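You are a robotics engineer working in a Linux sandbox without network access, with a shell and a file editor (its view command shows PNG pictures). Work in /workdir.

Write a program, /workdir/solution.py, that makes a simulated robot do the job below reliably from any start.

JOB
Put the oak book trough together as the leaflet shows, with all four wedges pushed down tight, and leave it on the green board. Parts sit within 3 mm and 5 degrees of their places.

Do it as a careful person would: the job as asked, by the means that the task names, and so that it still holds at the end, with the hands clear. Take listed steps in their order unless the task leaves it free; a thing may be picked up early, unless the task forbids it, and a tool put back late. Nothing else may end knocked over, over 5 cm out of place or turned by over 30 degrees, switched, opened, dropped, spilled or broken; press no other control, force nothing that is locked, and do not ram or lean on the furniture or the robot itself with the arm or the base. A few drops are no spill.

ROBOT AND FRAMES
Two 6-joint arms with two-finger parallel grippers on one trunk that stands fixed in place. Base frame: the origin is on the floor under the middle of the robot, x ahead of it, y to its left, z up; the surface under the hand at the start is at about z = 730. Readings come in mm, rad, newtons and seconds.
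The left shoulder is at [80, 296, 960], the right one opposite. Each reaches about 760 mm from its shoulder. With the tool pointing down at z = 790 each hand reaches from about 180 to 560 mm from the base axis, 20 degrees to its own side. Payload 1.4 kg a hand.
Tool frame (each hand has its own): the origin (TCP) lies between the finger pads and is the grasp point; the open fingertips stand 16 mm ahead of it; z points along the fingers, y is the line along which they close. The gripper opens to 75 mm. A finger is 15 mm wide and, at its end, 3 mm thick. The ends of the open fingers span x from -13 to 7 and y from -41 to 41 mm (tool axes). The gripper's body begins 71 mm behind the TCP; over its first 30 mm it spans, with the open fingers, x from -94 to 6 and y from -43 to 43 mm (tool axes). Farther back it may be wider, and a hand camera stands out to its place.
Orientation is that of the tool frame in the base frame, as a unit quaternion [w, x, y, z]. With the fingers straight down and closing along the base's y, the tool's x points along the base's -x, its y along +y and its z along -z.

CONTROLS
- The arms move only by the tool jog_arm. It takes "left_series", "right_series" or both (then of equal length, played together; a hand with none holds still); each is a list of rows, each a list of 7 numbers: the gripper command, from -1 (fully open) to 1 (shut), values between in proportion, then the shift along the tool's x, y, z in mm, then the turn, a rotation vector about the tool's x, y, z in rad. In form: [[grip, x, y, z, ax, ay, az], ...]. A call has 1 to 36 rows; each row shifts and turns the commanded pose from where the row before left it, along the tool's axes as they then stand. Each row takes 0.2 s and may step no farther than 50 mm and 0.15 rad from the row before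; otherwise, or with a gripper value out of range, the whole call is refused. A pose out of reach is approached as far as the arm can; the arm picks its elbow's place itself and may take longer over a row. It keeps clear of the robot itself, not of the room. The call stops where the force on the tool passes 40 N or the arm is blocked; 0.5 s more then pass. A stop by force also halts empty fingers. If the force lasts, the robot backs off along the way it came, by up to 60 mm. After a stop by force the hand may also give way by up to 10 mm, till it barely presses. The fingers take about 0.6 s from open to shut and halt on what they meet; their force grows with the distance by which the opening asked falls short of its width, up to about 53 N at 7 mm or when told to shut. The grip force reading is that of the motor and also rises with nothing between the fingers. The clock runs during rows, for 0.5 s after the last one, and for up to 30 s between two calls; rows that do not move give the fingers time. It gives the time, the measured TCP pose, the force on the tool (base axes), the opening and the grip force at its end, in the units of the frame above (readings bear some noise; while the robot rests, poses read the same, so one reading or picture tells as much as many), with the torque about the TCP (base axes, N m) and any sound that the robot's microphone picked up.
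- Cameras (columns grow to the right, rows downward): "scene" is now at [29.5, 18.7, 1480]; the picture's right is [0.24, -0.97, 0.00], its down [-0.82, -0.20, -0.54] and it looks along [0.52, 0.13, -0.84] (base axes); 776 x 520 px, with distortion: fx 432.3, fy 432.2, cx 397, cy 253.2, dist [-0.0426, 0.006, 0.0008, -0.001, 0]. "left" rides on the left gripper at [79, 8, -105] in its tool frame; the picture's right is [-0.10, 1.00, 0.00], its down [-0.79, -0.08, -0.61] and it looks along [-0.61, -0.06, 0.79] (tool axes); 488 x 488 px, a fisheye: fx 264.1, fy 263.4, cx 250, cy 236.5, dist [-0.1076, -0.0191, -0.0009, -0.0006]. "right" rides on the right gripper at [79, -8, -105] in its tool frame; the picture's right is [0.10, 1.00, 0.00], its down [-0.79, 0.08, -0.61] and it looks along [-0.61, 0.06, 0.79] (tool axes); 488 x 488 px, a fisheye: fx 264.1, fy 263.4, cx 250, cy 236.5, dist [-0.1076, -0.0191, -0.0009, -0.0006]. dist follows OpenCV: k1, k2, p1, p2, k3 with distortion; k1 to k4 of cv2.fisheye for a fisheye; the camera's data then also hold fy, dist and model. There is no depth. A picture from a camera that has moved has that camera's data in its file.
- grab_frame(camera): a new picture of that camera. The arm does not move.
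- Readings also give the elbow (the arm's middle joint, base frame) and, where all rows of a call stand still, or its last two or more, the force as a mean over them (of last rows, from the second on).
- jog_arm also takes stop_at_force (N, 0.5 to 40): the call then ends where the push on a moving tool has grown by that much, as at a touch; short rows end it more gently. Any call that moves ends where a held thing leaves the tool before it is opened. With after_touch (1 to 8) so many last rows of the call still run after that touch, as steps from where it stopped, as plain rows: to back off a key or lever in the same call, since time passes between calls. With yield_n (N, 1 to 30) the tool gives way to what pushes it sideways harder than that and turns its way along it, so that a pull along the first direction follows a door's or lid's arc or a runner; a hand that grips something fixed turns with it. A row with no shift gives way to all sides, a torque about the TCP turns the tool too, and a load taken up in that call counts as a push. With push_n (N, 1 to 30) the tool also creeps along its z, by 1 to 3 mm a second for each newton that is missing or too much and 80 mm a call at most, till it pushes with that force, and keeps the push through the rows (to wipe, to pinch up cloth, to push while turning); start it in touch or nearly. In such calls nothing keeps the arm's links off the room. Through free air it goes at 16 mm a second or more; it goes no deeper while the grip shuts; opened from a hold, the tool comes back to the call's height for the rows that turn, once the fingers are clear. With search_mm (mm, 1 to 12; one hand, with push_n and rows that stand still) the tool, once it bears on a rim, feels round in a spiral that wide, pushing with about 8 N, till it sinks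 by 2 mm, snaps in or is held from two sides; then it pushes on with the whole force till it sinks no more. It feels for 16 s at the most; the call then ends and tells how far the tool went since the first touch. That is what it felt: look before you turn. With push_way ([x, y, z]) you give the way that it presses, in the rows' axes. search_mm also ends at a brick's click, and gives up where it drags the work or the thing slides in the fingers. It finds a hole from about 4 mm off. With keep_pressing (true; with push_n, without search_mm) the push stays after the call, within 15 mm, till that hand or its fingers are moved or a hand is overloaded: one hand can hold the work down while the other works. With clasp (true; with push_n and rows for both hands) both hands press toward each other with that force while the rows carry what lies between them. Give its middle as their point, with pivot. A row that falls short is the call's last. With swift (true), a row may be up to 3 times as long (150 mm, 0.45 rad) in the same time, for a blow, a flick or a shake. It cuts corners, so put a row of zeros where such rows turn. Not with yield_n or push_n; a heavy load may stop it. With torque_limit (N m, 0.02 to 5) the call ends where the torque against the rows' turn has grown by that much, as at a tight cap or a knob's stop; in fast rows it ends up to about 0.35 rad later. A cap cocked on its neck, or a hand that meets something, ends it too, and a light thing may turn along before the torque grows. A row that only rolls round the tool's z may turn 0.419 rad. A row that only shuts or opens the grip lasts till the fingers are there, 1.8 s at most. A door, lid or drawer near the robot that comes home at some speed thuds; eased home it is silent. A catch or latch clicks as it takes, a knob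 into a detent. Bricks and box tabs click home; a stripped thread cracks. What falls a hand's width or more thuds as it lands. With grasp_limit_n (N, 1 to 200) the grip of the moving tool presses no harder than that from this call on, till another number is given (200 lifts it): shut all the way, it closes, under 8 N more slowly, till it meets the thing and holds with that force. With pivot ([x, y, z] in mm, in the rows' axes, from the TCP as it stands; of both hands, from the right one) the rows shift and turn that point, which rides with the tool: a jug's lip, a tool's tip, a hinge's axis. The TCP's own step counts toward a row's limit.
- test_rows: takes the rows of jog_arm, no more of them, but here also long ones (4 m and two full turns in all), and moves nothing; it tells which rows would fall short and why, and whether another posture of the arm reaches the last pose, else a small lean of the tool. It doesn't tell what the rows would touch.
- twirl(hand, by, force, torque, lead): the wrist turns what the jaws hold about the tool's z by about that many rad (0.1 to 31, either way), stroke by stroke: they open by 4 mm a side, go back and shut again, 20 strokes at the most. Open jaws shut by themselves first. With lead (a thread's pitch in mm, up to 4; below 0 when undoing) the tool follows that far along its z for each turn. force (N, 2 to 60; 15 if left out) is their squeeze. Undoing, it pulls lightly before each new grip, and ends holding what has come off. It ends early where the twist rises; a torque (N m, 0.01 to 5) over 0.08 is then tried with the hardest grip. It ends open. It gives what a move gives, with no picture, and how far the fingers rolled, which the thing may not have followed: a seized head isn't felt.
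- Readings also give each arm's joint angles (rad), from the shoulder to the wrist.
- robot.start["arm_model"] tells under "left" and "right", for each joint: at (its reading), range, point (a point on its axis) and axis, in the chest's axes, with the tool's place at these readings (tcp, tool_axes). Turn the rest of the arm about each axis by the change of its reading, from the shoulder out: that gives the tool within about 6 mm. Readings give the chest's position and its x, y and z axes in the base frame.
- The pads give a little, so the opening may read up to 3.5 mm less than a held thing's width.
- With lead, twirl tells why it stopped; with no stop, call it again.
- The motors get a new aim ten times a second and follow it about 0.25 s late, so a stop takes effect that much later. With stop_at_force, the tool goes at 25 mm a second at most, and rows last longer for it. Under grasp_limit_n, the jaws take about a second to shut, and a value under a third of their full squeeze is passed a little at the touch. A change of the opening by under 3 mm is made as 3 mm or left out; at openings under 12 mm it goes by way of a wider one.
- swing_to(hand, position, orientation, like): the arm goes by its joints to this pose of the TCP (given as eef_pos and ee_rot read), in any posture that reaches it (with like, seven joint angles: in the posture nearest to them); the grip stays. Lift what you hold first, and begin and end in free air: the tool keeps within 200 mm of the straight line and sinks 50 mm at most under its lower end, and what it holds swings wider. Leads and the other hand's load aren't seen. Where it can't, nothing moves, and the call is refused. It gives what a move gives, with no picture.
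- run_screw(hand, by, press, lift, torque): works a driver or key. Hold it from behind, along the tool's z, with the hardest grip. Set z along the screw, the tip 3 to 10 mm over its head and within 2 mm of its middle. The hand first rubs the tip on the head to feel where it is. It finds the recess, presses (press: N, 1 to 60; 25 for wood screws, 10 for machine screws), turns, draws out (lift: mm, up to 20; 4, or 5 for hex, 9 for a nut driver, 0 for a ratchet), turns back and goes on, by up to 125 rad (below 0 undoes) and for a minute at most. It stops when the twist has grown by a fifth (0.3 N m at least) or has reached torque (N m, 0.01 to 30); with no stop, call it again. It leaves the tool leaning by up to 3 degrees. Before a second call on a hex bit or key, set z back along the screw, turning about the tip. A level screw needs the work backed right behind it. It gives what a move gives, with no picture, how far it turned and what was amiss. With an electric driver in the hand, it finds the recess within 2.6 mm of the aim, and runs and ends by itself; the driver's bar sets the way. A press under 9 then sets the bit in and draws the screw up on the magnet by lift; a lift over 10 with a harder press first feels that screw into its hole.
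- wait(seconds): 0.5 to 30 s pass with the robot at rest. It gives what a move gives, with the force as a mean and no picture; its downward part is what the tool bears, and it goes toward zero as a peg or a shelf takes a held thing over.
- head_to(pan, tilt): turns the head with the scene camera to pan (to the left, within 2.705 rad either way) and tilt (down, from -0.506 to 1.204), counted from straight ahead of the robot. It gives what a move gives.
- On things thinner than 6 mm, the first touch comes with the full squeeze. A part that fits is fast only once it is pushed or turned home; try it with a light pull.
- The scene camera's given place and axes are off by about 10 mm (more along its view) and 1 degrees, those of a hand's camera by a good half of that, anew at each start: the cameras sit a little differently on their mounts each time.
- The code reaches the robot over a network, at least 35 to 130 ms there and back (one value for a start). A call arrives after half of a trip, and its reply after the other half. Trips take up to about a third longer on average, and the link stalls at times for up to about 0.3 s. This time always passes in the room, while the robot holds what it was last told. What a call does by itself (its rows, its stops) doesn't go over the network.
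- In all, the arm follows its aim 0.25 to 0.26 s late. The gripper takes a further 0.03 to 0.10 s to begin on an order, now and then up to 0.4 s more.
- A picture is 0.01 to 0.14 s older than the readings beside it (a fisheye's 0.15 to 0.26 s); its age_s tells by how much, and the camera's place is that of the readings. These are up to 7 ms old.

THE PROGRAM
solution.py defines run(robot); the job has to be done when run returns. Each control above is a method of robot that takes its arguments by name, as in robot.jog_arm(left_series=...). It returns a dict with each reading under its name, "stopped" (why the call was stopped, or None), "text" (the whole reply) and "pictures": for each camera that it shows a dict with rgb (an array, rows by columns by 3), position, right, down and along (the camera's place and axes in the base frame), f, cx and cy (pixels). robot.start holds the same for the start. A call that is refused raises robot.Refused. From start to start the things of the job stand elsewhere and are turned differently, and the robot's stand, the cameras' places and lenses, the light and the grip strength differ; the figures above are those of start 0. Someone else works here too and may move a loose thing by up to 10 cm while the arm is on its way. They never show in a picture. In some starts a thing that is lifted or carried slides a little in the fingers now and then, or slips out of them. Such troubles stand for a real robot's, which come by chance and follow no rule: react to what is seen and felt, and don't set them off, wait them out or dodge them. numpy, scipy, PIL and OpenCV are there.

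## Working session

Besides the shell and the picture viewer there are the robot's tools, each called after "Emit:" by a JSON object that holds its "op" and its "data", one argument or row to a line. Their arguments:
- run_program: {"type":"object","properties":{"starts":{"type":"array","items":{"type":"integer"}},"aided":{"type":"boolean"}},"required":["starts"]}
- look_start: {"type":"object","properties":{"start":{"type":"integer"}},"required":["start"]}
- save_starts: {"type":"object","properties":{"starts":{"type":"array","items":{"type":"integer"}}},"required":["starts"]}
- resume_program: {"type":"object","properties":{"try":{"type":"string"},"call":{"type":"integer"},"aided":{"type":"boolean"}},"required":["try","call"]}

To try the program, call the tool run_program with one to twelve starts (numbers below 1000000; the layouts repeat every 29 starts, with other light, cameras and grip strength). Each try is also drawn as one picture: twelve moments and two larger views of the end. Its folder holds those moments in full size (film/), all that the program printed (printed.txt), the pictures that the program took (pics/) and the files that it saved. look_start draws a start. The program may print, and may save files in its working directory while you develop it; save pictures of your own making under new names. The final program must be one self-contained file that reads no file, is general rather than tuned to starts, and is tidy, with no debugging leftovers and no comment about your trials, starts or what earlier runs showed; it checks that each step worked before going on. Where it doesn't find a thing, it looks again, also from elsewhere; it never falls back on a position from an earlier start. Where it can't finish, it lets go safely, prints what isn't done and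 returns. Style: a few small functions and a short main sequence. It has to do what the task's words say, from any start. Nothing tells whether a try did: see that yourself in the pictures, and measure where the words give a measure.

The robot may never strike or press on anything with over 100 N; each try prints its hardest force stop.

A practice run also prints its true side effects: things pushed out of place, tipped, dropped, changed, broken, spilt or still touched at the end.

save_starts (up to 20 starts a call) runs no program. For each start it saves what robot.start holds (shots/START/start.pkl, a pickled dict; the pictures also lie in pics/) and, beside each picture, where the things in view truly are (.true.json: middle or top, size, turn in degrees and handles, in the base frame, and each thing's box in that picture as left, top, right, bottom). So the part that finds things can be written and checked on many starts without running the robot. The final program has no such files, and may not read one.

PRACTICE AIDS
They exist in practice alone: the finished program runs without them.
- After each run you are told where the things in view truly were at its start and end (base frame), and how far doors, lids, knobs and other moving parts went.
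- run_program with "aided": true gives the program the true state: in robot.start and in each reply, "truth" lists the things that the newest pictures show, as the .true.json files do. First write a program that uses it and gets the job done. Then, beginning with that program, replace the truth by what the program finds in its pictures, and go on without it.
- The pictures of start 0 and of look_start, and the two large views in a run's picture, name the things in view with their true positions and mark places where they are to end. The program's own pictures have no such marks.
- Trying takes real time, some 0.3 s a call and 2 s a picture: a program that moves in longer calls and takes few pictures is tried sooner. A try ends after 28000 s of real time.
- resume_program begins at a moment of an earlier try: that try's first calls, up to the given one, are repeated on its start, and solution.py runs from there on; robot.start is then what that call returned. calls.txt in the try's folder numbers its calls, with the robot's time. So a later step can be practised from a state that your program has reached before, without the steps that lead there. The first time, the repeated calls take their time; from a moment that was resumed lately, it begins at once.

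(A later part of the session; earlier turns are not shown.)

```bash
cd /workdir; cat src/d_kin.py src/e_hand.py src/f_bench.py
```

```text
# ---------------------------------------------------------------- the arms' geometry

SIDES = {"left": 1, "right": -1}
JOINTS = [0, 1, 3, 4, 5, 6]
LOW, HIGH = np.array([-2.58, -1.53, 0.035, -1.53, 0.035, -2.05]), np.array([3.01, 2.05, 3.05, 1.53, 3.1, 2.05])
UPPER_ARM, FOREARM, CRANK, WRIST = 264.0, np.hypot(60, 245), np.arctan2(60, 245), 74.0
WRIST_TO_TCP = np.array([44.0, 0.0, 166.3])


def tool(yaw=0.0, pitch=0.0):
    """Fingers down and closing along y; then swung forward by pitch and round by yaw (degrees)."""
    return spin(Z, yaw) @ spin(Y, 180 - pitch)


def links(side, q):
    """Poses of the elbow, the forearm's end, the wrist and the tool."""
    s = SIDES[side]
    elbow = pose((60, 300 * s, 960), -s * q[0] * Z) @ pose((20, 0, 0), q[1] * Y) @ shift(z=UPPER_ARM)
    forearm = elbow @ pose(turn=(q[2] - CRANK) * Y) @ shift(z=FOREARM)
    wrist = forearm @ pose(turn=(q[3] + CRANK) * Y) @ pose((0, 0, WRIST), s * (np.pi / 2 - q[4]) * X)
    return elbow, forearm, wrist, wrist @ pose(turn=-s * q[5] * Z) @ pose(WRIST_TO_TCP)


def joints_for(side, T):
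    """Joint angles for a tool pose, and how far they stay from the arm's limits (below 0: out of reach)."""
    s = SIDES[side]
    x, y, z = apply(T, -WRIST_TO_TCP) - (60, 300 * s, 960)
    azimuth = np.arctan2(y, x)
    R = pose(turn=-azimuth * Z)[:3, :3] @ T[:3, :3]
    pitch = np.arctan2(R[0, 2], R[2, 2]) % (2 * np.pi)
    ahead, up = np.hypot(x, y) - 20 - WRIST * np.sin(pitch), z - WRIST * np.cos(pitch)
    stretch = (ahead ** 2 + up ** 2 - UPPER_ARM ** 2 - FOREARM ** 2) / (2 * UPPER_ARM * FOREARM)
    bend = np.arccos(np.clip(stretch, -1, 1))
    shoulder = np.arctan2(ahead, up) - np.arctan2(FOREARM * np.sin(bend), UPPER_ARM + FOREARM * np.cos(bend))
    q = np.array([-s * azimuth, shoulder, bend + CRANK, pitch - shoulder - bend - CRANK,
                  np.arccos(-s * R[1, 2]), -s * np.arctan2(R[1, 0], R[1, 1])])
    return q, min((q - LOW).min(), (HIGH - q).min(), 0.98 - stretch)


# ---------------------------------------------------------------- the hands

FRICTION = np.array([7, 23, 18, 10, 14, 9]) * 1e-3
JITTER = np.array([1.2, 3, 3.5, 1.7, 1.3, 1.5]) * 1e-3
STIFFNESS = np.array([80, 80, 80, 10, 10, 10]) * 1e3
SUBSETS = [np.flatnonzero(s) for s in itertools.product((0, 1), repeat=6)][1:]


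class Trouble(Exception):
    """A step did not go as it should; `part` is one that has to be found again."""

    def __init__(self, message, part=None):
        super().__init__(message)
        self.part = part


def read_pose(reply, side):
    w, x, y, z = reply[side + "_ee_rot"]
    return pose(reply[side + "_eef_pos"], Rotation.from_quat([x, y, z, w]).as_matrix())


class Hand(Thing):
    """An arm with its gripper and camera. Its pose is the true one, as far as the pictures have shown it."""

    def __init__(self, robot, side):
        super().__init__(side + " hand", read_pose(robot.start, side))
        self.robot, self.side, self.sign = robot, side, SIDES[side]
        self.attach(None, 6, 2)
        self.camera = Thing(side, camera_pose(robot.start["pictures"][side]))
        self.camera.attach(self, 4.5, 0.5)
        self.fingers = {s: Thing("finger", self.T, FINGERS[s], self) for s in (1, -1)}
        self.palm = Thing("palm", self.T, PALM, self)
        self.aim, self.grip, self.load, self.width, self.standing = self.T, -1.0, None, 0.0, False
        self.lead = np.array([FRICTION, FRICTION]) * 1.15
        self.bias, self.base, self.offsets = np.zeros(12), np.eye(4), np.zeros(6)
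        self.doubt = np.diag(np.r_[[0.04] * 6, [12] * 3, [0.03] * 3]) ** 2
        self.update(robot.start)

    def update(self, reply):
        self.reply, self.opening = reply, reply[self.side + "_opening"]
        self.q = joints_for(self.side, read_pose(reply, self.side))[0]
        self.place(self.pose_at(self.q))
        for s, finger in self.fingers.items():
            finger.place(self.T @ shift(y=s * self.opening / 2))

    def pose_at(self, q):
        return self.base @ links(self.side, q + self.offsets)[-1]

    def joints(self, T):
        q, stretch = joints_for(self.side, inv(self.base) @ T)
        q = q - self.offsets
        return q, min(stretch, joints_for(self.side, links(self.side, q)[-1])[1])

    def jacobian(self, point, q):
        T = self.pose_at(q)
        return lever(point - T[:3, 3]) @ np.column_stack([gap(T, self.pose_at(q + 1e-4 * e)) / 1e-4 for e in np.eye(6)])

    def learn(self, unloaded):
        """Takes in a measured pose: the arm's joint offsets and the lie of its base follow from it."""
        foot = shift(60, 300 * self.sign, 900)
        if unloaded:
            miss = gap(self.base @ links(self.side, self.q + self.bias[:6])[-1], self.T)
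            H = np.hstack([self.jacobian(self.at, self.q), lever(self.at - foot[:3, 3])])
            gain = self.doubt @ H.T @ np.linalg.inv(H @ self.doubt @ H.T + np.diag([4.0] * 3 + [0.016] * 3) ** 2)
            self.bias += gain @ miss
            self.doubt -= gain @ H @ self.doubt
            self.base = moved(foot, self.bias[6:]) @ inv(foot)
        self.offsets = joints_for(self.side, inv(self.base) @ self.T)[0] - self.q

    def play(self, path):
        """Sends joint angles as rows, one every 0.2 s."""
        rows = []
        for q in path:
            for T in between(self.aim, links(self.side, q)[-1], 42):
                step, self.aim = inv(self.aim) @ T, T
                rows.append([self.grip, *step[:3, 3].tolist(), *rotvec(step).tolist()])
        for k in range(0, len(rows), 36):
            self.update(self.robot.jog_arm(**{self.side + "_series": rows[k:k + 36]}))
            if self.reply["stopped"] or "out of reach" in self.reply["text"]:
                why = self.reply["stopped"] or "out of reach"
                self.relax()
                raise Trouble(f"the {self.name} was stopped: {why}")

    def relax(self):
        """Makes the arm's aim the pose where it stands."""
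        self.aim = read_pose(self.reply, self.side)
        self.update(self.robot.swing_to(hand=self.side, position=self.reply[self.side + "_eef_pos"], orientation=self.reply[self.side + "_ee_rot"]))

    def droop(self, q):
        """How far the aim has to lie from these joint angles to bear the load; where it stands on the board, only to keep it upright."""
        if not self.load:
            return np.zeros(6)
        T = self.pose_at(q)
        loads = [(apply(T @ inv(self.T) @ p.T, p.shape.corners.mean(0)), WEIGHT[p.name]) for p in self.load.family()]
        if self.standing:
            loads.append(((T @ inv(self.T) @ self.load.T)[:3, 3], -1 - sum(w for _, w in loads)))
        J = self.jacobian(T[:3, 3], q)
        return sum(weight * (lever(point - T[:3, 3]) @ J)[2] for point, weight in loads) / STIFFNESS

    def sag(self, q):
        return (self.lead[0] - self.lead[1]) * 0.35 + self.droop(q)

    def follow(self, path):
        """Goes through joint angles, leading each joint by its friction, and rests at the last."""
        steps = np.diff([self.q] + list(path), axis=0)
        rows = [q + self.sag(q) + 0.8 * FRICTION * np.tanh(step / 0.002) for q, step in zip(path, steps)]
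        self.play(rows + [rows[-1], path[-1] + self.sag(path[-1])])

    def glide(self, T, step=12):
        self.follow([self.joints(P)[0] for P in between(self.T, T, step)])

    def nudge(self, T, point, weights):
        """One short pulse toward a nearby pose, on the joints that do it most surely. Gives whether it moved any."""
        J = weights @ self.jacobian(point, self.q)
        miss = weights @ lever(point - self.at) @ gap(self.T, T)
        doubt = 0.1 * np.sum(J ** 2, axis=0)
        options = [(miss @ miss, np.zeros(6))]
        for some in SUBSETS:
            step, part = np.zeros(6), J[:, some]
            step[some] = np.linalg.solve(part.T @ part + np.diag(doubt[some]), part.T @ miss)
            options.append((np.sum((J @ step - miss) ** 2) + doubt @ step ** 2 + np.sum((part * JITTER[some]) ** 2), step))
        step = min(options, key=lambda o: o[0])[1] * 1.1
        if not step.any():
            return False
        way, before = np.sign(step), self.q
        used = ((way < 0).astype(int), np.arange(6))
        pulse = self.droop(before) + way * self.lead[used] + step + step.clip(-0.008, 0.008)
        self.play([before + np.where(way == 0, self.sag(before), pulse), before + step + self.sag(before)])
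        made = (self.q - before) * way
        short = 0.7 * (np.abs(step) - made)
        self.lead[used] += np.abs(way) * np.where(made < 0.001, np.maximum(short, 0.002), short).clip(-0.008, 0.008)
        self.lead = self.lead.clip(0.3 * FRICTION, 2.5 * FRICTION)
        return True

    def settle(self, T, within=1.0, point=None, axis=None, turn=50, tries=8):
        """Nudges till the point that rides with the tool is within so many mm of where pose T has it.

        A miss along the given axis counts little; a turn of one radian counts as `turn` mm."""
        tip = apply(inv(self.T), self.at if point is None else point)
        weights = np.diag([1.0] * 3 + [turn] * 3)
        if axis is not None:
            weights[:3, :3] -= 0.6 * np.outer(axis, axis)
        for _ in range(tries):
            point = apply(self.T, tip)
            if norm(weights @ lever(point - self.at) @ gap(self.T, T)) < within or not self.nudge(T, point, weights):
                break

    def push(self, point, force):
        """Bears on a point with a force (base axes) for a moment, by bending the soft joints."""
        bend = force @ self.jacobian(point, self.q)[:3] / STIFFNESS
        bend += FRICTION * np.tanh(bend / FRICTION)
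        for shares in ((0.2, 0.4, 0.6, 0.8, 1, 1, 1), (0.6, 0.3, 0, 0)):
            self.play([self.q + self.sag(self.q) + share * bend for share in shares])

    def set_opening(self, mm):
        self.grip = float(np.clip(1 - mm / 37.5, -1, 1))
        self.update(self.robot.jog_arm(**{self.side + "_series": [[self.grip, 0, 0, 0, 0, 0, 0]] * 3}))

    def balls(self, T, opening):
        """Centres and radii of balls that stand for the gripper, camera, wrist and forearm at a tool pose."""
        elbow, forearm, wrist, _ = (self.base @ P for P in links(self.side, joints_for(self.side, inv(self.base) @ T)[0]))
        camera = apply(inv(self.T), self.camera.at)
        fingers = FINGER_POINTS + [0, opening / 2, 0]
        half = max(43, opening / 2 + 22) - 12
        palm = box(np.linspace(-85, -5, 5), np.linspace(-half, half, 5), (-76, -90))
        groups = [(apply(T, np.vstack([fingers, fingers * [1, -1, 1]])), 0), (apply(T, palm), 13),
                  (apply(T, box([-44], [0], (-115, -140))), 32), (apply(T, [camera - (0, 0, 6)]), 19),
                  (apply(T, np.linspace(camera, (-15, 0, -125), 6)), 6), ([wrist[:3, 3]], 44),
                  (np.linspace(forearm[:3, 3], elbow[:3, 3], 6), 42)]
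        return np.vstack([g for g, _ in groups]), np.concatenate([np.full(len(g), r) for g, r in groups])


# ---------------------------------------------------------------- the bench: what is where

# For each kind of joined part: the point that it turns about, how far it may stray between two looks, and its limits (mm, degrees).
TENON_PLAY = (0.2, 1, 0.2, 1, 0.3, 1), (-0.3, -48, -0.3, -4, -2, -4), (0.3, 0, 0.3, 4, 2, 4)
PLAY = {"shelf": ((0, 119, 0), *TENON_PLAY), "rail": ((0, 119, 0), *TENON_PLAY), "end": ((-21, 0, 39), *TENON_PLAY),
        "wedge": ((0, 0, 30), (0.3, 0.5, 1.5, 1.5, 0.7, 1), (-0.4, -2, -3, -12, -2, -3), (0.4, 2, 35, 12, 2, 3))}


def misfit(part, target, point=(0, 0, 0)):
    """How far a point of the part is from where the target pose has it, and its turn in degrees, in the target's axes."""
    off = inv(target) @ part.T
    return np.r_[apply(off, point) - point, np.degrees(rotvec(off))]


def sunk(bar, end, side):
    """How far the bar's tenon on that side (1: left) reaches into or through the end."""
    return END_HALF + side * apply(inv(end.T) @ bar.T, (0, side * TIP, 0))[1]


class Bench:
    """The robot's hands and cameras, the board and the parts."""

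    def __init__(self, robot):
        self.robot = robot
        self.left, self.right = self.hands = Hand(robot, "left"), Hand(robot, "right")
        self.head = Thing("head", camera_pose(robot.start["pictures"]["scene"]))
        self.head.attach(None, 0.5, 0.05)
        self.head.camera = Thing("scene", self.head.T, parent=self.head)
        self.board = Thing("board", shift(z=BOARD_Z), SHAPES["board"])
        self.parts = [Thing(name, np.eye(4), SHAPES[name]) for name in ("shelf", "rail", "end", "end", "block")]
        self.shelf, self.rail, *self.ends, self.block = self.parts
        self.bars = self.shelf, self.rail
        self.wedges = [Thing("wedge", shift(x, 0, 5), SHAPES["wedge"]) for x in POCKETS]
        self.parts += self.wedges
        self.joints = {wedge: (self.block, wedge.T) for wedge in self.wedges}
        self.tight, self.views, self.block_home = [], [], None
        self.relink()

    def other(self, hand):
        return self.right if hand is self.left else self.left

    def seats(self, part):
        """Where a part can be joined: each host with the part's pose in its axes."""
        if part in self.wedges:
            return [(self.block, shift(x, 0, 5)) for x in POCKETS] + [(bar, slot_of(bar.name, s)) for bar in self.bars for s in (1, -1)]
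        if part is self.ends[1]:
            return [(self.shelf, inv(seat_of("shelf")) @ seat_of("end"))]
        return [(self.ends[0], seat_of(part.name))] if part in self.bars else []

    def wedge_in(self, bar, side):
        return next((w for w in self.wedges if self.host(w) is bar and self.joints[w][1][1, 3] * side > 0), None)

    def host(self, part):
        return self.joints.get(part, [None])[0]

    def short_of_home(self, part):
        """The part's misfit at its joint."""
        host, seat = self.joints[part]
        return misfit(part, host.T @ seat, PLAY[part.name][0])

    def view(self, camera):
        return View(self.robot.grab_frame(camera=camera.name)["pictures"][camera.name], camera)

    def blockers(self):
        return [t for hand in self.hands for t in (hand.palm, *hand.fingers.values())]

    def relink(self):
        """Hangs each part on what bears it: a hand, a part that it is joined to, or the board."""
        loads = {hand.load: hand for hand in self.hands if hand.load}
        for part in self.parts:
            part.attach(None, 0, 0)
        hung = list(loads)
        for root in list(loads) + self.parts:
            if root in loads:
                root.attach(loads[root], (1.5, 0.4, 1.5), (0.7, 1.5, 0.7), loads[root].T)
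            elif root in hung:
                continue
            else:
                root.rest()
                hung.append(root)
            chain = [] if root in self.wedges else [root]
            for near in chain:
                for part, (host, seat) in self.joints.items():
                    far = {part: host, host: part}.get(near)
                    if far and far not in hung:
                        point, stray, *limits = PLAY[part.name]
                        frame = host.T @ seat @ pose(point)
                        off = self.short_of_home(part).clip(*limits)
                        motion = frame @ pose(off[:3], np.radians(off[3:])) @ inv(part.T @ pose(point))
                        far.place((motion if far is part else inv(motion)) @ far.T)
                        far.attach(near, stray[:3], stray[3:], frame)
                        hung.append(far)
                        chain.append(far)

    def look(self, *eyes):
        """Takes pictures with these hands or the head, and brings their poses and those of the parts in line with them."""
        views = self.views = [self.view(eye.camera) for eye in eyes]
        self.relink()
        movers = [t for t in (*self.hands, self.head) if t in eyes or any(child in self.parts for child in t.children)]
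        free = sorted(movers + self.parts, key=lambda t: len(t.lineage()))

        def explain(start, scale=1, reaches=FINE, stray=None):
            for thing, (T, *_) in start.items():
                thing.place(T)
            if stray:
                others = [p for p in self.parts if p not in stray.family()]
                fit(views, [p for p in self.parts if p not in others], {stray: stray.freedom(8)}, others + self.blockers(), COARSE + FINE)
            share = fit(views, [self.board] + self.parts, {t: t.freedom(scale) for t in free}, self.blockers(), reaches)
            return share, {t: (t.T, t.found, t.in_view) for t in free}
        before = {t: (t.T,) for t in free}
        share, best = explain(before)
        if share < 0.85:
            share, best = max((share, best), explain(before, 2.5, COARSE + FINE), key=lambda r: r[0])
        for part in free:
            if best[part][2] > 30 and best[part][1] < 0.85:
                other_share, other = explain(best, 1, FINE[2:], part)
                if other[part][1] > best[part][1] + 0.05 and other_share > share and other[part][2] > 0.7 * best[part][2]:
                    share, best = other_share, other
        for thing, (T, thing.found, thing.in_view) in best.items():
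            thing.place(T)
        for hand in self.hands:
            if hand in movers:
                hand.learn(hand in eyes and share > 0.8 and not hand.load)
        return share
```

```bash
cd /workdir; cat src/f_find.py src/g_move.py
```

```text
# ---------------------------------------------------------------- finding things with no first guess

LIES = {
    "shelf": [shift(z=9), shift(z=29) @ spin(Y, 90)],
    "rail": [shift(z=22), shift(z=9) @ spin(Y, 90)],
    "end": [np.eye(4), pose((0, 65, 9), X * np.pi / 2), pose((0, -65, 9), -X * np.pi / 2)],
    "block": [np.eye(4)],
    "wedge": [pose((-32, 0, 3.8), Y * np.pi / 2), *(shift(0, 32 * s, 4.8) @ spin(X, 86.8 * s) for s in (1, -1))],
}


def flat(T):
    """The pose on the board under pose T, with the same heading."""
    return shift(*T[:2, 3], BOARD_Z) @ spin(Z, heading(T))


def plane_map(view, colour, centre, blockers):
    """How well each spot on the board's plane, 2 mm apart, shows a material; what is known to hide it counts as not."""
    corner = np.array([centre[0] - 400, centre[1] - 700, BOARD_Z])
    spots = corner + 2.0 * np.stack([*np.mgrid[:400, :700], np.zeros((400, 700))], -1)
    pixels, inside = view.project(spots)
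    like = (likeness(view.sample(pixels), colour) * inside).astype(np.float32)
    eye = view.camera.at
    for thing in blockers:
        for corners in thing.shape.pieces:
            points = apply(thing.T, corners)
            if points[:, 2].max() < eye[2] - 10:
                shadow = eye + (points - eye) * ((eye[2] - BOARD_Z) / (eye[2] - points[:, 2:]))
                cv2.fillConvexPoly(like, cv2.convexHull(((shadow - corner)[:, 1::-1] / 2).round().astype(np.int32)), 0)
    return cv2.GaussianBlur(like, (0, 0), 0.8), corner


def guesses(view, part, lie, like, corner, region):
    """The likeliest poses of a part that lies in the given way, by its outline in a plane map."""
    shape, eye = part.shape, view.camera.at
    some, middle = slice(None, None, max(1, len(shape.points) // 110)), apply(lie, shape.corners.mean(0))

    def at(points, values=like):
        shadow = eye[:2] + (points[..., :2] - eye[:2]) * ((eye[2] - BOARD_Z) / (eye[2] - points[..., 2:]))
        cells = ((shadow - corner[:2]) / 2 + 0.5).astype(int)
        return values[cells[..., 0].clip(0, like.shape[0] - 1), cells[..., 1].clip(0, like.shape[1] - 1)]
    places = region + [0, 0, middle[2]]
    places = places[(at(places) > 0.5) & (at(places, cv2.blur(like, (61, 61))) < 0.85)]
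    results, widest = [], 180 if part.name in ("end", "wedge") else 90
    for yaw in np.arange(-widest, widest, 600 / np.ptp(shape.corners, axis=0).max()):
        T = spin(Z, yaw) @ pose(-middle) @ lie
        likely = places[at(places[:, None] + 0.8 * apply(T, shape.corners[::2])).mean(1) > 0.6]
        points, a, b = apply(T, shape.points[some]), shape.side_a[some] @ T[:3, :3].T, shape.side_b[some] @ T[:3, :3].T
        outline = ((eye - likely) @ a.T > 0) != ((eye - likely) @ b.T > 0)
        edge = likely[:, None] + points
        score = ((at(edge - 2.5 * (a + b)) - at(edge + 3.5 * (a + b))) * outline).sum(1) / outline.sum(1)
        results += [(score[k], pose(likely[k]) @ T) for k in np.argsort(-score)[:20]]
    best = []
    for _, T in sorted(results, key=lambda r: -r[0])[:200]:
        if len(best) < 4 and all(np.abs(apply(T, shape.corners) - apply(B, shape.corners)).max() > 15 for B in best):
            best.append(T)
    return best


def search(bench, view, part):
    """Looks for a part where it was, in the wedges' seats, and all over the board and round it. Gives whether it was found."""
    known = [p for p in bench.parts if p.found > 0.6 and p not in part.family()] + bench.blockers()
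    before = part.T

    def seeds():
        yield before
        if part in bench.wedges:
            places = [host.T @ seat @ shift(z=up) for host, seat in bench.seats(part) for up in (0, 15)]
            yield from (T for T in places if all(norm(w.at - T[:3, 3]) > 19 for w in bench.wedges if w in known))
        like, corner = plane_map(view, part.shape.colour, bench.board.at, known)
        x, y = (260, 480) if part in bench.wedges else (168, 400)
        region = apply(bench.board.T, box(np.arange(-x, x + 1, 4), np.arange(-y, y + 1, 4), [0]))
        for lie in [inv(flat(before)) @ before] * (part in bench.bars and bool(part.children)) + LIES[part.name]:
            yield from guesses(view, part, lie, like, corner, region)
    part.rest()
    part.found = best_fit([view], [part], part, seeds(), 3, known + part.family()[1:], [(6, 4, 3, 2, 2)], enough=0.9)
    if part.found < 0.7:
        part.place(before)
        part.found = 0
    return part.found > 0


def rejoin(bench):
    """Works out from where the parts are which of them are joined."""
    bench.joints = {}
    for part in bench.parts:
        for host, seat in bench.seats(part):
            point, _, low, high = PLAY[part.name]
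            off = misfit(part, host.T @ seat, point)
            if np.abs(off - off.clip(low, high)).max() < 5:
                bench.joints[part] = host, seat
    bench.tight = [w for w in bench.tight if bench.host(w) in bench.bars]
    bench.relink()


def find_board(bench, view):
    like, corner = plane_map(view, "green", (480, 0), [])
    results = []
    for yaw in range(-30, 31, 2):
        stencil = np.zeros((360, 480), np.float32)
        for grow, value in ((25, -1), (0, 1)):
            corners = apply(spin(Z, yaw), box((-165 - grow, 165 + grow), (-380 - grow, 380 + grow), [0]))
            cv2.fillConvexPoly(stencil, cv2.convexHull((corners[:, 1::-1] / 2 + (240, 180)).astype(np.int32)), value)
        score = cv2.filter2D(like, -1, stencil, borderType=cv2.BORDER_CONSTANT) / (stencil > 0).sum()
        cell = np.unravel_index(score.argmax(), score.shape)
        results.append((score.max(), pose(corner + 2 * np.r_[cell, 0]) @ spin(Z, yaw)))
    score, T = max(results, key=lambda r: r[0])
    bench.board.place(T)
    bench.board.rest()
    freedom = {bench.board: bench.board.freedom(20), bench.head: bench.head.freedom(20)}
    return score > 0.4 and fit([view], [bench.board], freedom, bench.blockers(), (16,) + FINE) > 0.5


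def locate_hand(bench, hand):
    """Finds how the camera sits on the gripper from the fingers in its picture, then the hand's true pose from the board and the parts."""
    view = bench.view(hand.camera)
    seeds = [hand.T @ pose(off) @ inv(hand.T) @ hand.camera.T for off in (0 * X, 7 * X, -7 * X, 7 * Z, -7 * Z, 6 * Y, -6 * Y)]
    if best_fit([view], list(hand.fingers.values()), hand.camera, seeds, 1, [hand.palm], enough=0.92) < 0.6:
        return False
    seeds = [moved(hand.T, np.r_[0, 0, 0, 0.07 * axis]) for axis in (0 * Y, Y, -Y, X, -X, Z, -Z)]
    if best_fit([view], [bench.board] + bench.parts, hand, seeds, 2.5, bench.blockers()) < 0.6:
        return False
    hand.learn(True)
    return True


# ---------------------------------------------------------------- moving about

# Room that is left to the leaflet behind the board and to other things beside it, in the board's axes.
SURROUNDS = Shape([box((190, 600), (-900, 900), (0, 280)), box((100, 600), (-900, -515), (0, 220))], pitch=50)
# The robot's trunk and shoulders, which it will not take its hands near.
TRUNK = Shape([box((-200, 172), (-412, 412), (600, 868))] + [box((-20, 140), (y - 70, y + 70), (600, 985)) for y in (300, -300)], pitch=50)
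DETOURS = sorted(box((0, -50, -120), (0, 45, 110), (0, 30, 70, 120, 190)), key=norm)


def clearance(bench, hand, T, opening=None, skip=(), alone=False):
    """The smallest gap (mm) between anything else and the hand with what it carries, at tool pose T."""
    centres, radii = hand.balls(T, hand.opening if opening is None else opening)
    as_read = links(hand.side, joints_for(hand.side, inv(hand.base) @ T)[0] - hand.offsets)[-1]
    gaps = [(TRUNK.distance(apply(as_read @ inv(T), centres)) - radii).min() - 3]
    parts = [p for p in bench.parts if p not in skip]
    carried = [p for p in parts if p in hand.family()]
    for part in carried:
        points = apply(T @ inv(hand.T) @ part.T, part.shape.points[::7])
        centres, radii = np.vstack([centres, points]), np.r_[radii, np.zeros(len(points))]
    gaps += [(centres[:, 2] - np.where(radii > 0, radii, -12)).min() - BOARD_Z, (SURROUNDS.distance(apply(inv(bench.board.T), centres)) - radii).min()]
    gaps += [(p.shape.distance(apply(inv(p.T), centres)) - radii).min() for p in parts if p not in carried]
    if not alone:
        other = bench.other(hand)
        theirs, their_radii = other.balls(other.T, other.opening)
        gaps.append((cdist(centres, theirs) - radii[:, None] - their_radii).min() - 5)
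    return min(gaps)


def ease(bench, hand, poses, opening=None, skip=()):
    """Ratings of the hand's reach and room at these poses: 1 or more is ample, below 0 it cannot be there."""
    yield from (hand.joints(T)[1] / 0.25 for T in poses)
    yield from (clearance(bench, hand, T, opening, skip, True) / 10 for T in poses)


def choose(options, ratings):
    """The first of the options whose ratings are all ample, else the one whose worst is best; and that rating."""
    best = None, -np.inf
    for option in options:
        worst = 1
        for rating in ratings(option):
            worst = min(worst, rating)
            if worst < best[1] + 0.05:
                break
        else:
            best = option, worst
            if worst > 0.95:
                break
    return best


def detours(hand, T):
    """Joint angles at pose T and round it: nearer to the robot, out to the hand's own side and higher up."""
    around = [hand.joints(pose(offset * (1, hand.sign, 1)) @ T)[0] for offset in DETOURS]
    return around[:1] + [q.clip(LOW + (0.1, 0.1, 0.62, 0.1, 0.1, 0.1), HIGH - 0.1) for q in around[1:]]


def leg(hand, start, end):
    """Joint angles from one posture to another, a row's step apart."""
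    change = gap(hand.pose_at(start), hand.pose_at(end))
    count = int(max(norm(change[:3]) / 25, norm(change[3:]) / 0.11, np.abs(end - start).max() / 0.1) + 0.99)
    return list(np.linspace(start, end, count + 1)[1:])


def travel(bench, hand, goal):
    """Takes the hand to a pose by the shortest way that is free."""
    if hand.joints(goal)[1] < 0:
        raise Trouble(f"the {hand.name} cannot reach its place")
    ends = [(P[:3, 3], clearance(bench, hand, P)) for P in (hand.T, goal)]
    least = min(5, *(room for _, room in ends)) - 3
    stops = detours(hand, hand.T) + detours(hand, goal)
    places, last = np.array([hand.pose_at(q)[:3, 3] for q in stops]), len(DETOURS)

    def rate(i, j):
        path = [stops[i]] + leg(hand, stops[i], stops[j])
        halves = [q for a, b in zip(path, path[1:]) for q in ((a + b) / 2, b)]
        for P in map(hand.pose_at, halves[2::5] + halves):
            wanted = min(20, *(room + 0.3 * norm(P[:3, 3] - at) - 2 for at, room in ends))
            yield (clearance(bench, hand, P) - least) / (wanted - least)
    worst = functools.cache(lambda i, j: min(rate(i, j), default=1))
    routes = sorted(([0, i, last + j, last] for i in range(last) for j in range(last)), key=lambda r: norm(np.diff(places[r], axis=0), axis=1).sum())
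    route, rating = choose(routes, lambda r: itertools.chain([worst(*r[:2]), worst(*r[2:])], rate(*r[1:3])))
    if rating < 0:
        raise Trouble(f"the {hand.name} has no free way")
    hand.follow([q for i, j in zip(route, route[1:]) for q in leg(hand, stops[i], stops[j])] or [hand.q])


def make_way(bench, hand, goal):
    """Moves the hand aside where the other hand, with its load, would come too near it at that goal."""
    other = bench.other(hand)
    now = other.T

    def ratings(q):
        for T in (goal, now):
            other.place(T)
            room = clearance(bench, hand, hand.pose_at(q))
            other.place(now)
            yield room / 20
    if min(ratings(hand.q)) < 1:
        travel(bench, hand, hand.pose_at(choose(detours(hand, hand.T), ratings)[0]))


def park(bench, hand):
    travel(bench, hand, shift(290, 440 * hand.sign, 1000) @ tool(-45 * hand.sign, 25))


def viewpoints(bench):
    """Pictures of the board: from the head, then from each empty hand held over it."""
    yield bench.view(bench.head.camera)
    for y, hand in itertools.product((200, 0), bench.hands):
        if not hand.load:
            places = [bench.board.T @ shift(x, hand.sign * (y - nearer), 190) @ tool(0, -10) for nearer in (0, 70, -70, -140, 140) for x in (0, -60, -120)]
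            place, rating = choose(places, lambda T: ease(bench, hand, [T]))
            if rating > 0.3:
                travel(bench, hand, place)
                bench.look(hand)
                yield bench.views[0]
                park(bench, hand)


def find_again(bench, lost):
    """Finds the lost parts, and any others that are not where they were thought to be."""
    for view in viewpoints(bench):
        bench.relink()
        loose = sorted((p for p in bench.parts if p.lineage()[-1] in bench.parts), key=lambda p: len(p.lineage()))
        fit([view], loose, {p: p.freedom(2) for p in loose}, bench.blockers() + [p for p in bench.parts if p not in loose], FINE[2:])
        doubted = [p for p in loose if p in lost or (p.found < 0.75 and p.in_view > 25 and not view.fisheye)]
        for part in doubted:
            part.found = 0
        lost = [p for p in doubted if not search(bench, view, p)]
        if not lost:
            return rejoin(bench)
    raise Trouble(f"the {lost[0].name} was not found", lost[0])


def survey(bench):
    """Finds the board, the parts and the hands."""
    for hand in bench.hands:
        hand.glide(shift(z=1000 - hand.at[2]) @ hand.T, 25)
        bench.board.place(shift(450, 50, BOARD_Z))
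        park(bench, hand)
    for pan, tilt in ((None, None), (0, 1.0), (0.4, 1.0), (-0.4, 1.0)):
        if tilt:
            bench.robot.head_to(pan=pan, tilt=tilt)
            bench.head.place(camera_pose(bench.robot.grab_frame(camera="scene")["pictures"]["scene"]))
        view = bench.view(bench.head.camera)
        if find_board(bench, view):
            break
    else:
        raise Trouble("the green board was not found")
    lost = [p for p in (*bench.bars, *bench.ends, bench.block) if not search(bench, view, p)]
    things = [bench.board] + bench.parts
    fit([view], things, {t: t.freedom(2) for t in things} | {bench.head: bench.head.freedom(20)}, bench.blockers(), FINE[2:])
    for hand in bench.hands:
        for yaw in (45, 25, 60):
            if locate_hand(bench, hand):
                break
            travel(bench, hand, shift(310, 380 * hand.sign, 980) @ tool(-yaw * hand.sign, 10))
        else:
            raise Trouble(f"the {hand.name}'s camera does not make out the board")
    if lost:
        find_again(bench, lost)
    bench.ends.sort(key=lambda end: -end.at[1])
```

```bash
cd /workdir; cat src/h_grip.py src/i_join.py
```

```text
# ---------------------------------------------------------------- taking, carrying and letting go

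# Each part's width between fingers that close along its x, y or z, and the room left on either side as they come and go.
WIDTHS = {"shelf": (58, 0, 18), "rail": (18, 0, 44), "end": (0, 18, 0), "block": (0, 44, 0), "wedge": (7.6, 12.3, 0)}
ROOM = {"shelf": 8.5, "rail": 11, "end": 14, "block": 12, "wedge": 7}


def width_at(part, grasp):
    return WIDTHS[part.name][np.abs(grasp[:3, 1]).argmax()]


def opening_for(part, grasp):
    return width_at(part, grasp) + 2 * ROOM[part.name]


def grasps(hand, part):
    """Tool poses, in the part's axes, in which the hand can hold it as it lies."""
    up = part.T[2, :3]
    if part.name == "end":
        return [shift(-18, 0, 98) @ tool(0, pitch) for pitch in (35, 20, 50)] * bool(up[2] > 0.7)
    if part.name == "block":
        return [shift(-55, 0, 24) @ tool(0, pitch) for pitch in (30, 15, 45)]
    if part.name == "wedge":
        across = np.cross(up, Z) / norm(np.cross(up, Z))
        lying = pose((0, 0, 22), np.column_stack([np.cross(across, up), across, up]))
        return [lying @ shift(z=12.5) @ tool(yaw, pitch) for pitch in (0, 20, -20) for yaw in (0, 180)]
    return [spin(Y, 0 if up[2] > 0.7 else -90) @ shift(0, hand.sign * y, 9) @ tool(-90 * hand.sign, pitch) for y in (25, 50) for pitch in (28, 40, 15)]


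def best_grasp(bench, hand, part, T):
    """The easiest grasp on the part, were it at pose T, and its rating."""
    def ratings(grasp):
        return ease(bench, hand, [T @ grasp @ shift(z=-back) for back in (0, 30, 65)], opening_for(part, grasp), part.family())
    return choose(grasps(hand, part), ratings)


def off_by(hand, T):
    miss = gap(hand.T, T)
    return norm(np.r_[miss[:3], 50 * miss[3:]])


def gauge(bench, wedge):
    """How far a wedge stands above its seat in the last picture. Mainly its ends show that, so several depths are tried."""
    up = bench.short_of_home(wedge)[2]
    seeds = [wedge.T @ shift(z=height - up) for height in (up, 0, 3, 6, 10, 15, 21, 28)]
    others = [p for p in bench.parts if p is not wedge] + bench.blockers()
    wedge.found = best_fit(bench.views, [wedge], wedge, seeds, 2, others, [FINE[2:]], enough=0.97)
    return bench.short_of_home(wedge)[2]


def come_near(bench, hand, part, grasp):
    """Brings the open hand in front of its grasp on a part, and makes sure of the part from there."""
    for _ in range(3):
        travel(bench, hand, part.T @ grasp @ shift(z=-65))
        hand.set_opening(opening_for(part, grasp))
        bench.look(hand)
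        if part in bench.wedges and bench.host(part) in bench.bars:
            gauge(bench, part)
        elif part.found < 0.75 and not part.parent:
            search(bench, bench.views[0], part)
        if part.found > 0.5 and off_by(hand, part.T @ grasp @ shift(z=-65)) < 22:
            return
    raise Trouble(f"the {part.name} is not where it was", part)


def take(bench, hand, part, grasp):
    """Closes the hand on a part; `grasp` is the tool's pose in the part's axes."""
    come_near(bench, hand, part, grasp)
    within = 1 if part.name == "wedge" else 1.6
    for back in (25, 0, 0, 0):
        goal, seen_at = part.T @ grasp @ shift(z=-back), part.at
        if off_by(hand, goal) < 1.5 * within:
            break
        if off_by(hand, goal) > 12:
            hand.glide(goal @ shift(z=-3))
        hand.settle(goal, 3 if back else within)
        bench.look(hand)
        if norm(part.at - seen_at) > 12 or (part.found < 0.5 and (back or part not in bench.wedges)):
            raise Trouble(f"the {part.name} has moved", part)
    hand.set_opening(0)
    hand.width = width_at(part, grasp)
    if abs(hand.opening + 1 - hand.width) > 3:
        raise Trouble(f"the {hand.name} missed the {part.name}", part)
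    hand.load, hand.standing, part.handled = part, True, True
    bench.relink()


def carry_to(hand, T):
    """The tool pose that brings the hand's load to pose T."""
    return T @ inv(hand.load.T) @ hand.T


def check_hold(hand):
    part = hand.load
    if hand.opening < hand.width - 4.5 or part.found < 0.4:
        raise Trouble(f"the {hand.name} has lost the {part.name}", part)


def lift(bench, hand, mm):
    hand.standing = False
    hand.glide(shift(z=mm) @ hand.T, 8)
    bench.look(hand)
    check_hold(hand)


def release(bench, hand):
    """Opens the hand and draws it back."""
    part, hand.load = hand.load, None
    hand.follow([hand.q])
    hand.set_opening(hand.width + 2 * ROOM[part.name])
    bench.relink()
    hand.glide(hand.T @ shift(z=-45))
    bench.look(hand)


def corners_of(bench, part, T):
    """The corners of a part and of what hangs on it, were it at pose T."""
    return np.vstack([apply(T @ inv(part.T) @ p.T, p.shape.corners) for p in part.family() if p in bench.parts])


def resting(bench, part, T):
    """Pose T, tipped about its x axis till a bar that sticks out of it touches the board too."""
    if bench.shelf not in part.family()[1:] or bench.ends[1] in part.family():
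        return T
    edge = T @ shift(y=-END_HALF)
    _, y, z = apply(inv(edge), corners_of(bench, part, T)).T
    return edge @ pose(turn=X * np.min(z[y < -100] / -y[y < -100])) @ inv(edge) @ T


def on_board(bench, points):
    return (np.abs(apply(inv(bench.board.T), points)[:, :2]) < (162, 375)).all()


def spots(bench, part, yaws):
    """Places on the board for a part: where it is, then the others from the nearest on."""
    places = [bench.board.T @ shift(x, y) @ spin(Z, yaw) for x in range(-90, 91, 15) for y in range(-340, 261, 20) for yaw in yaws]
    places.sort(key=lambda T: norm(T[:2, 3] - part.at[:2]) + 3 * abs(heading(inv(flat(part.T)) @ T)))
    return [T for T in [flat(part.T)] + places if on_board(bench, corners_of(bench, part, T))]


def stand(bench, hand, T):
    """Sets the load on the board at pose T and keeps hold of it."""
    if not hand.standing or norm(hand.load.at - T[:3, 3]) > 5:
        if hand.standing:
            lift(bench, hand, 8)
        travel(bench, hand, shift(z=7) @ carry_to(hand, T))
        bench.look(hand)
        check_hold(hand)
        hand.glide(shift(z=1) @ carry_to(hand, T), 3)
        hand.standing = True
    hand.glide(carry_to(hand, T), 3)
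    bench.look(hand)


def put_down(bench, hand, T):
    stand(bench, hand, T)
    if bench.shelf in hand.load.family()[1:]:
        stand(bench, hand, resting(bench, hand.load, flat(hand.load.T)))
    release(bench, hand)


def fetch(bench, hand, part):
    """Takes a part; the other hand first brings it nearer where this one cannot reach it."""
    if hand.load is part:
        return
    helper, lie = bench.other(hand), inv(flat(part.T)) @ part.T
    if best_grasp(bench, hand, part, part.T)[1] < 0.4 < best_grasp(bench, helper, part, part.T)[1]:
        if helper.load:
            set_aside(bench, helper)
        take(bench, helper, part, best_grasp(bench, helper, part, part.T)[0])

        def ratings(T):
            yield from ease(bench, helper, [carry_to(helper, T)], helper.opening + 17)
            yield 1.3 * best_grasp(bench, hand, part, T)[1]
        yaws = range(0, 360, 45) if part in bench.wedges else (0, -12, -24)
        put_down(bench, helper, choose([T @ lie for T in spots(bench, part, yaws)], ratings)[0])
        park(bench, helper)
    grasp, rating = best_grasp(bench, hand, part, part.T)
    if rating < -0.3:
        raise Trouble(f"the {hand.name} cannot get at the {part.name}")
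    take(bench, hand, part, grasp)


def set_aside(bench, hand):
    """Puts the hand's load down on the nearest free place."""
    part = hand.load
    if not hand.standing:
        lie = min(LIES[part.name], key=lambda L: (L @ inv(part.T) @ hand.T)[2, 2])
        places = [resting(bench, part, T @ lie) for T in spots(bench, part, range(0, 360, 45) if part in bench.wedges else (0, -20, 20))]
        stand(bench, hand, choose(places, lambda T: ease(bench, hand, [carry_to(hand, T), carry_to(hand, T) @ shift(z=-45)], hand.opening + 20))[0])
    if bench.shelf in part.family()[1:]:
        stand(bench, hand, resting(bench, part, flat(part.T)))
    release(bench, hand)


# ---------------------------------------------------------------- tenons into mortises

# How far off a nose may be before it is led in (mm, degrees).
TENON_AIM, WEDGE_AIM = (0.9, 3.5, 0.9, 2, 1.3, 2), (0.6, 1.2, 3, 3, 2.5, 2.5)


def feed(bench, hand, target, nose, axis, within, eyes):
    """Leads the nose of the hand's load into its hole. `target(depth)` is the load's pose that many mm in, along its axis."""
    part = hand.load

    def aim(T, tries):
        hand.settle(carry_to(hand, T), 0.8 * within[0], apply(part.T, nose), part.T[:3, :3] @ axis, 50 if part.name == "end" else 22, tries)

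    def miss_at(depth, aside):
        bench.look(*eyes)
        check_hold(hand)
        miss = misfit(part, target(depth) @ aside, nose)
        if norm(miss[:3]) > 40:
            raise Trouble(f"the hole for the {part.name} is not where it was")
        return miss
    for aside in (shift(x=k * within[0]) for k in (0, 0, 2, -2, 4, -4)):
        for _ in range(5):
            miss = miss_at(-2.5, aside)
            if (np.abs(miss) < within).all():
                break
            if norm(miss[:3]) > 8:
                hand.glide(carry_to(hand, target(-7)), 4)
            aim(target(-2.5) @ aside, 6)
        lead = hand.lead.copy()
        for depth, tries in ((-0.5, 3), (3, 2), (7, 2), (10, 2)):
            aim(target(depth) @ aside, tries)
        hand.lead = lead
        hand.glide(carry_to(hand, target(10) @ aside), 2)
        miss = miss_at(0, np.eye(4))[:3]
        if miss @ axis > 3.5 and norm(np.cross(miss, axis)) < 5:
            return
        hand.glide(carry_to(hand, target(-7)), 3)
    hand.glide(carry_to(hand, target(-25)), 5)
    raise Trouble(f"the {part.name} does not enter")


def tipped(T, degrees):
    """An end at pose T, tipped about the outer edge of its feet."""
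    return T @ shift(y=END_HALF) @ spin(X, degrees) @ shift(y=-END_HALF)


def bring_together(bench, part):
    """With the part in the right hand and the left end in the left, takes both to where they can be joined and wedged."""
    (left, right), end = bench.hands, bench.ends[0]
    work = [p for p in bench.parts if p in end.family()]

    def held(T):
        return tipped(T, -3.5) if part.name == "end" else resting(bench, end, T)

    def approach(T):
        way = [(0, 0), (0, 18 + ENTRY), (0, 40 + ENTRY)] + [(50, 40 + ENTRY), (100, 40 + ENTRY)] * (part.name == "rail")
        return [carry_to(right, held(T) @ seat_of(part.name) @ shift(-x, -y)) for x, y in way]

    def ratings(T):
        yield 1 if on_board(bench, apply(T @ seat_of(part.name), part.shape.corners)) else -1
        if part.name == "end":
            for hand, kind in itertools.product(bench.hands, MORTISE):
                yield from ease(bench, hand, wedge_poses(T @ seat_of(kind), kind, hand.sign), 22, work + [part])
        else:
            yield from (max(r, 0.6) for r in ease(bench, left, wedge_poses(T @ spin(X, 6) @ seat_of(part.name), part.name, 1), 22, work + [part]))
        yield from ease(bench, right, approach(T), skip=work)
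        yield from ease(bench, left, [carry_to(left, held(T))], skip=[part])
    site, rating = choose(spots(bench, end, (0, -10, 10, -20)), ratings)
    if rating < 0:
        raise Trouble(f"there is no room to put the {part.name} on")
    make_way(bench, right, carry_to(left, held(site)))
    stand(bench, left, held(site))
    travel(bench, right, approach(flat(end.T))[1])


def start_bar(bench, bar):
    """Starts the shelf's or the rail's tenon in the left end."""
    right, eyes = bench.right, (*bench.hands, bench.head)

    def target(depth):
        return bench.ends[0].T @ seat_of(bar.name) @ shift(y=depth - ENTRY)
    bench.look(*eyes)
    right.glide(carry_to(right, target(-10)))
    feed(bench, right, target, (0, TIP, 0), Y, TENON_AIM, eyes)


def level(bench):
    """The left hand tips the left end till the bars' free tips stand a little higher than in the finished trough."""
    left, end = bench.left, bench.ends[0]
    for _ in range(5):
        bench.look(*bench.hands, bench.head)
        low = min(apply(bar.T, (0, -TIP, 0))[2] - BOARD_Z - MORTISE[bar.name][1] for bar in bench.bars)
        if 3 < low < 16:
            return
        tilt = np.degrees(end.T[2, 1] + (low - 9) / 283)
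        left.settle(carry_to(left, tipped(flat(end.T), tilt)), 2.5, end.at, turn=283, tries=4)


def start_end(bench, end):
    """Starts the right end on both tenons: held aslant, it takes up the one that hangs lower first."""
    right, host = bench.right, bench.ends[0]

    def slanted(bar, depth, alone):
        (x, z), other = MORTISE[bar.name], bench.bars[bar is bench.shelf]
        way = seat_of(other.name)[:3, 3] - seat_of(bar.name)[:3, 3]
        lead = -10 if alone else np.clip(8 - depth, 0, 13)
        mouth = pose(apply(bar.T, (0, depth - TIP, 0)), host.T[:3, :3])
        return mouth @ pose(turn=np.cross(way, Y) * lead / (way @ way)) @ shift(-x, -END_HALF, -z)
    level(bench)
    for _ in range(5):
        out = [bar for bar in bench.bars if sunk(bar, end, -1) < 3]
        if not out:
            return
        bar = min(out, key=lambda b: misfit(b, host.T @ seat_of(b.name), (0, -TIP, 0))[2])
        target = functools.partial(slanted, bar, alone=len(out) == 2)
        if len(out) == 2:
            right.glide(carry_to(right, target(-9)), 6)
        feed(bench, right, target, (MORTISE[bar.name][0], END_HALF, MORTISE[bar.name][1]), Y, TENON_AIM, (*bench.hands, bench.head))
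    raise Trouble("the right end does not take up both tenons")


def shortfall(bench, part):
    """How far a bar or the right end is from its shoulders."""
    if part in bench.bars:
        return ENTRY - sunk(part, bench.ends[0], 1)
    return ENTRY - min(sunk(bar, part, -1) for bar in bench.bars)


def join(bench, part):
    """Puts the shelf, the rail or the right end onto what the left hand holds by the left end."""
    (left, right), end = bench.hands, bench.ends[0]
    fetch(bench, right, part)
    if part not in bench.joints and right.standing:
        lift(bench, right, 8 if part.name == "end" else 25)
    fetch(bench, left, end)
    pushes = [3, 7, 11, 15]
    if part not in bench.joints:
        bring_together(bench, part)
        (start_bar if part in bench.bars else start_end)(bench, part)
        bench.joints[part] = bench.seats(part)[0]
        pushes.insert(0, -24)
    for beyond in pushes:
        right.glide(carry_to(right, end.T @ seat_of(part.name) @ shift(y=beyond)), 5)
        bench.look(left, right)
        check_hold(right)
        if shortfall(bench, part) < 0.8:
            break
    if part in bench.bars:
        return release(bench, right)
    bench.tight.clear()
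    left.glide(carry_to(left, flat(end.T)), 3)
    right.glide(carry_to(right, flat(part.T) @ shift(y=3, z=-2)), 3)
    release(bench, right)
    release(bench, left)
```

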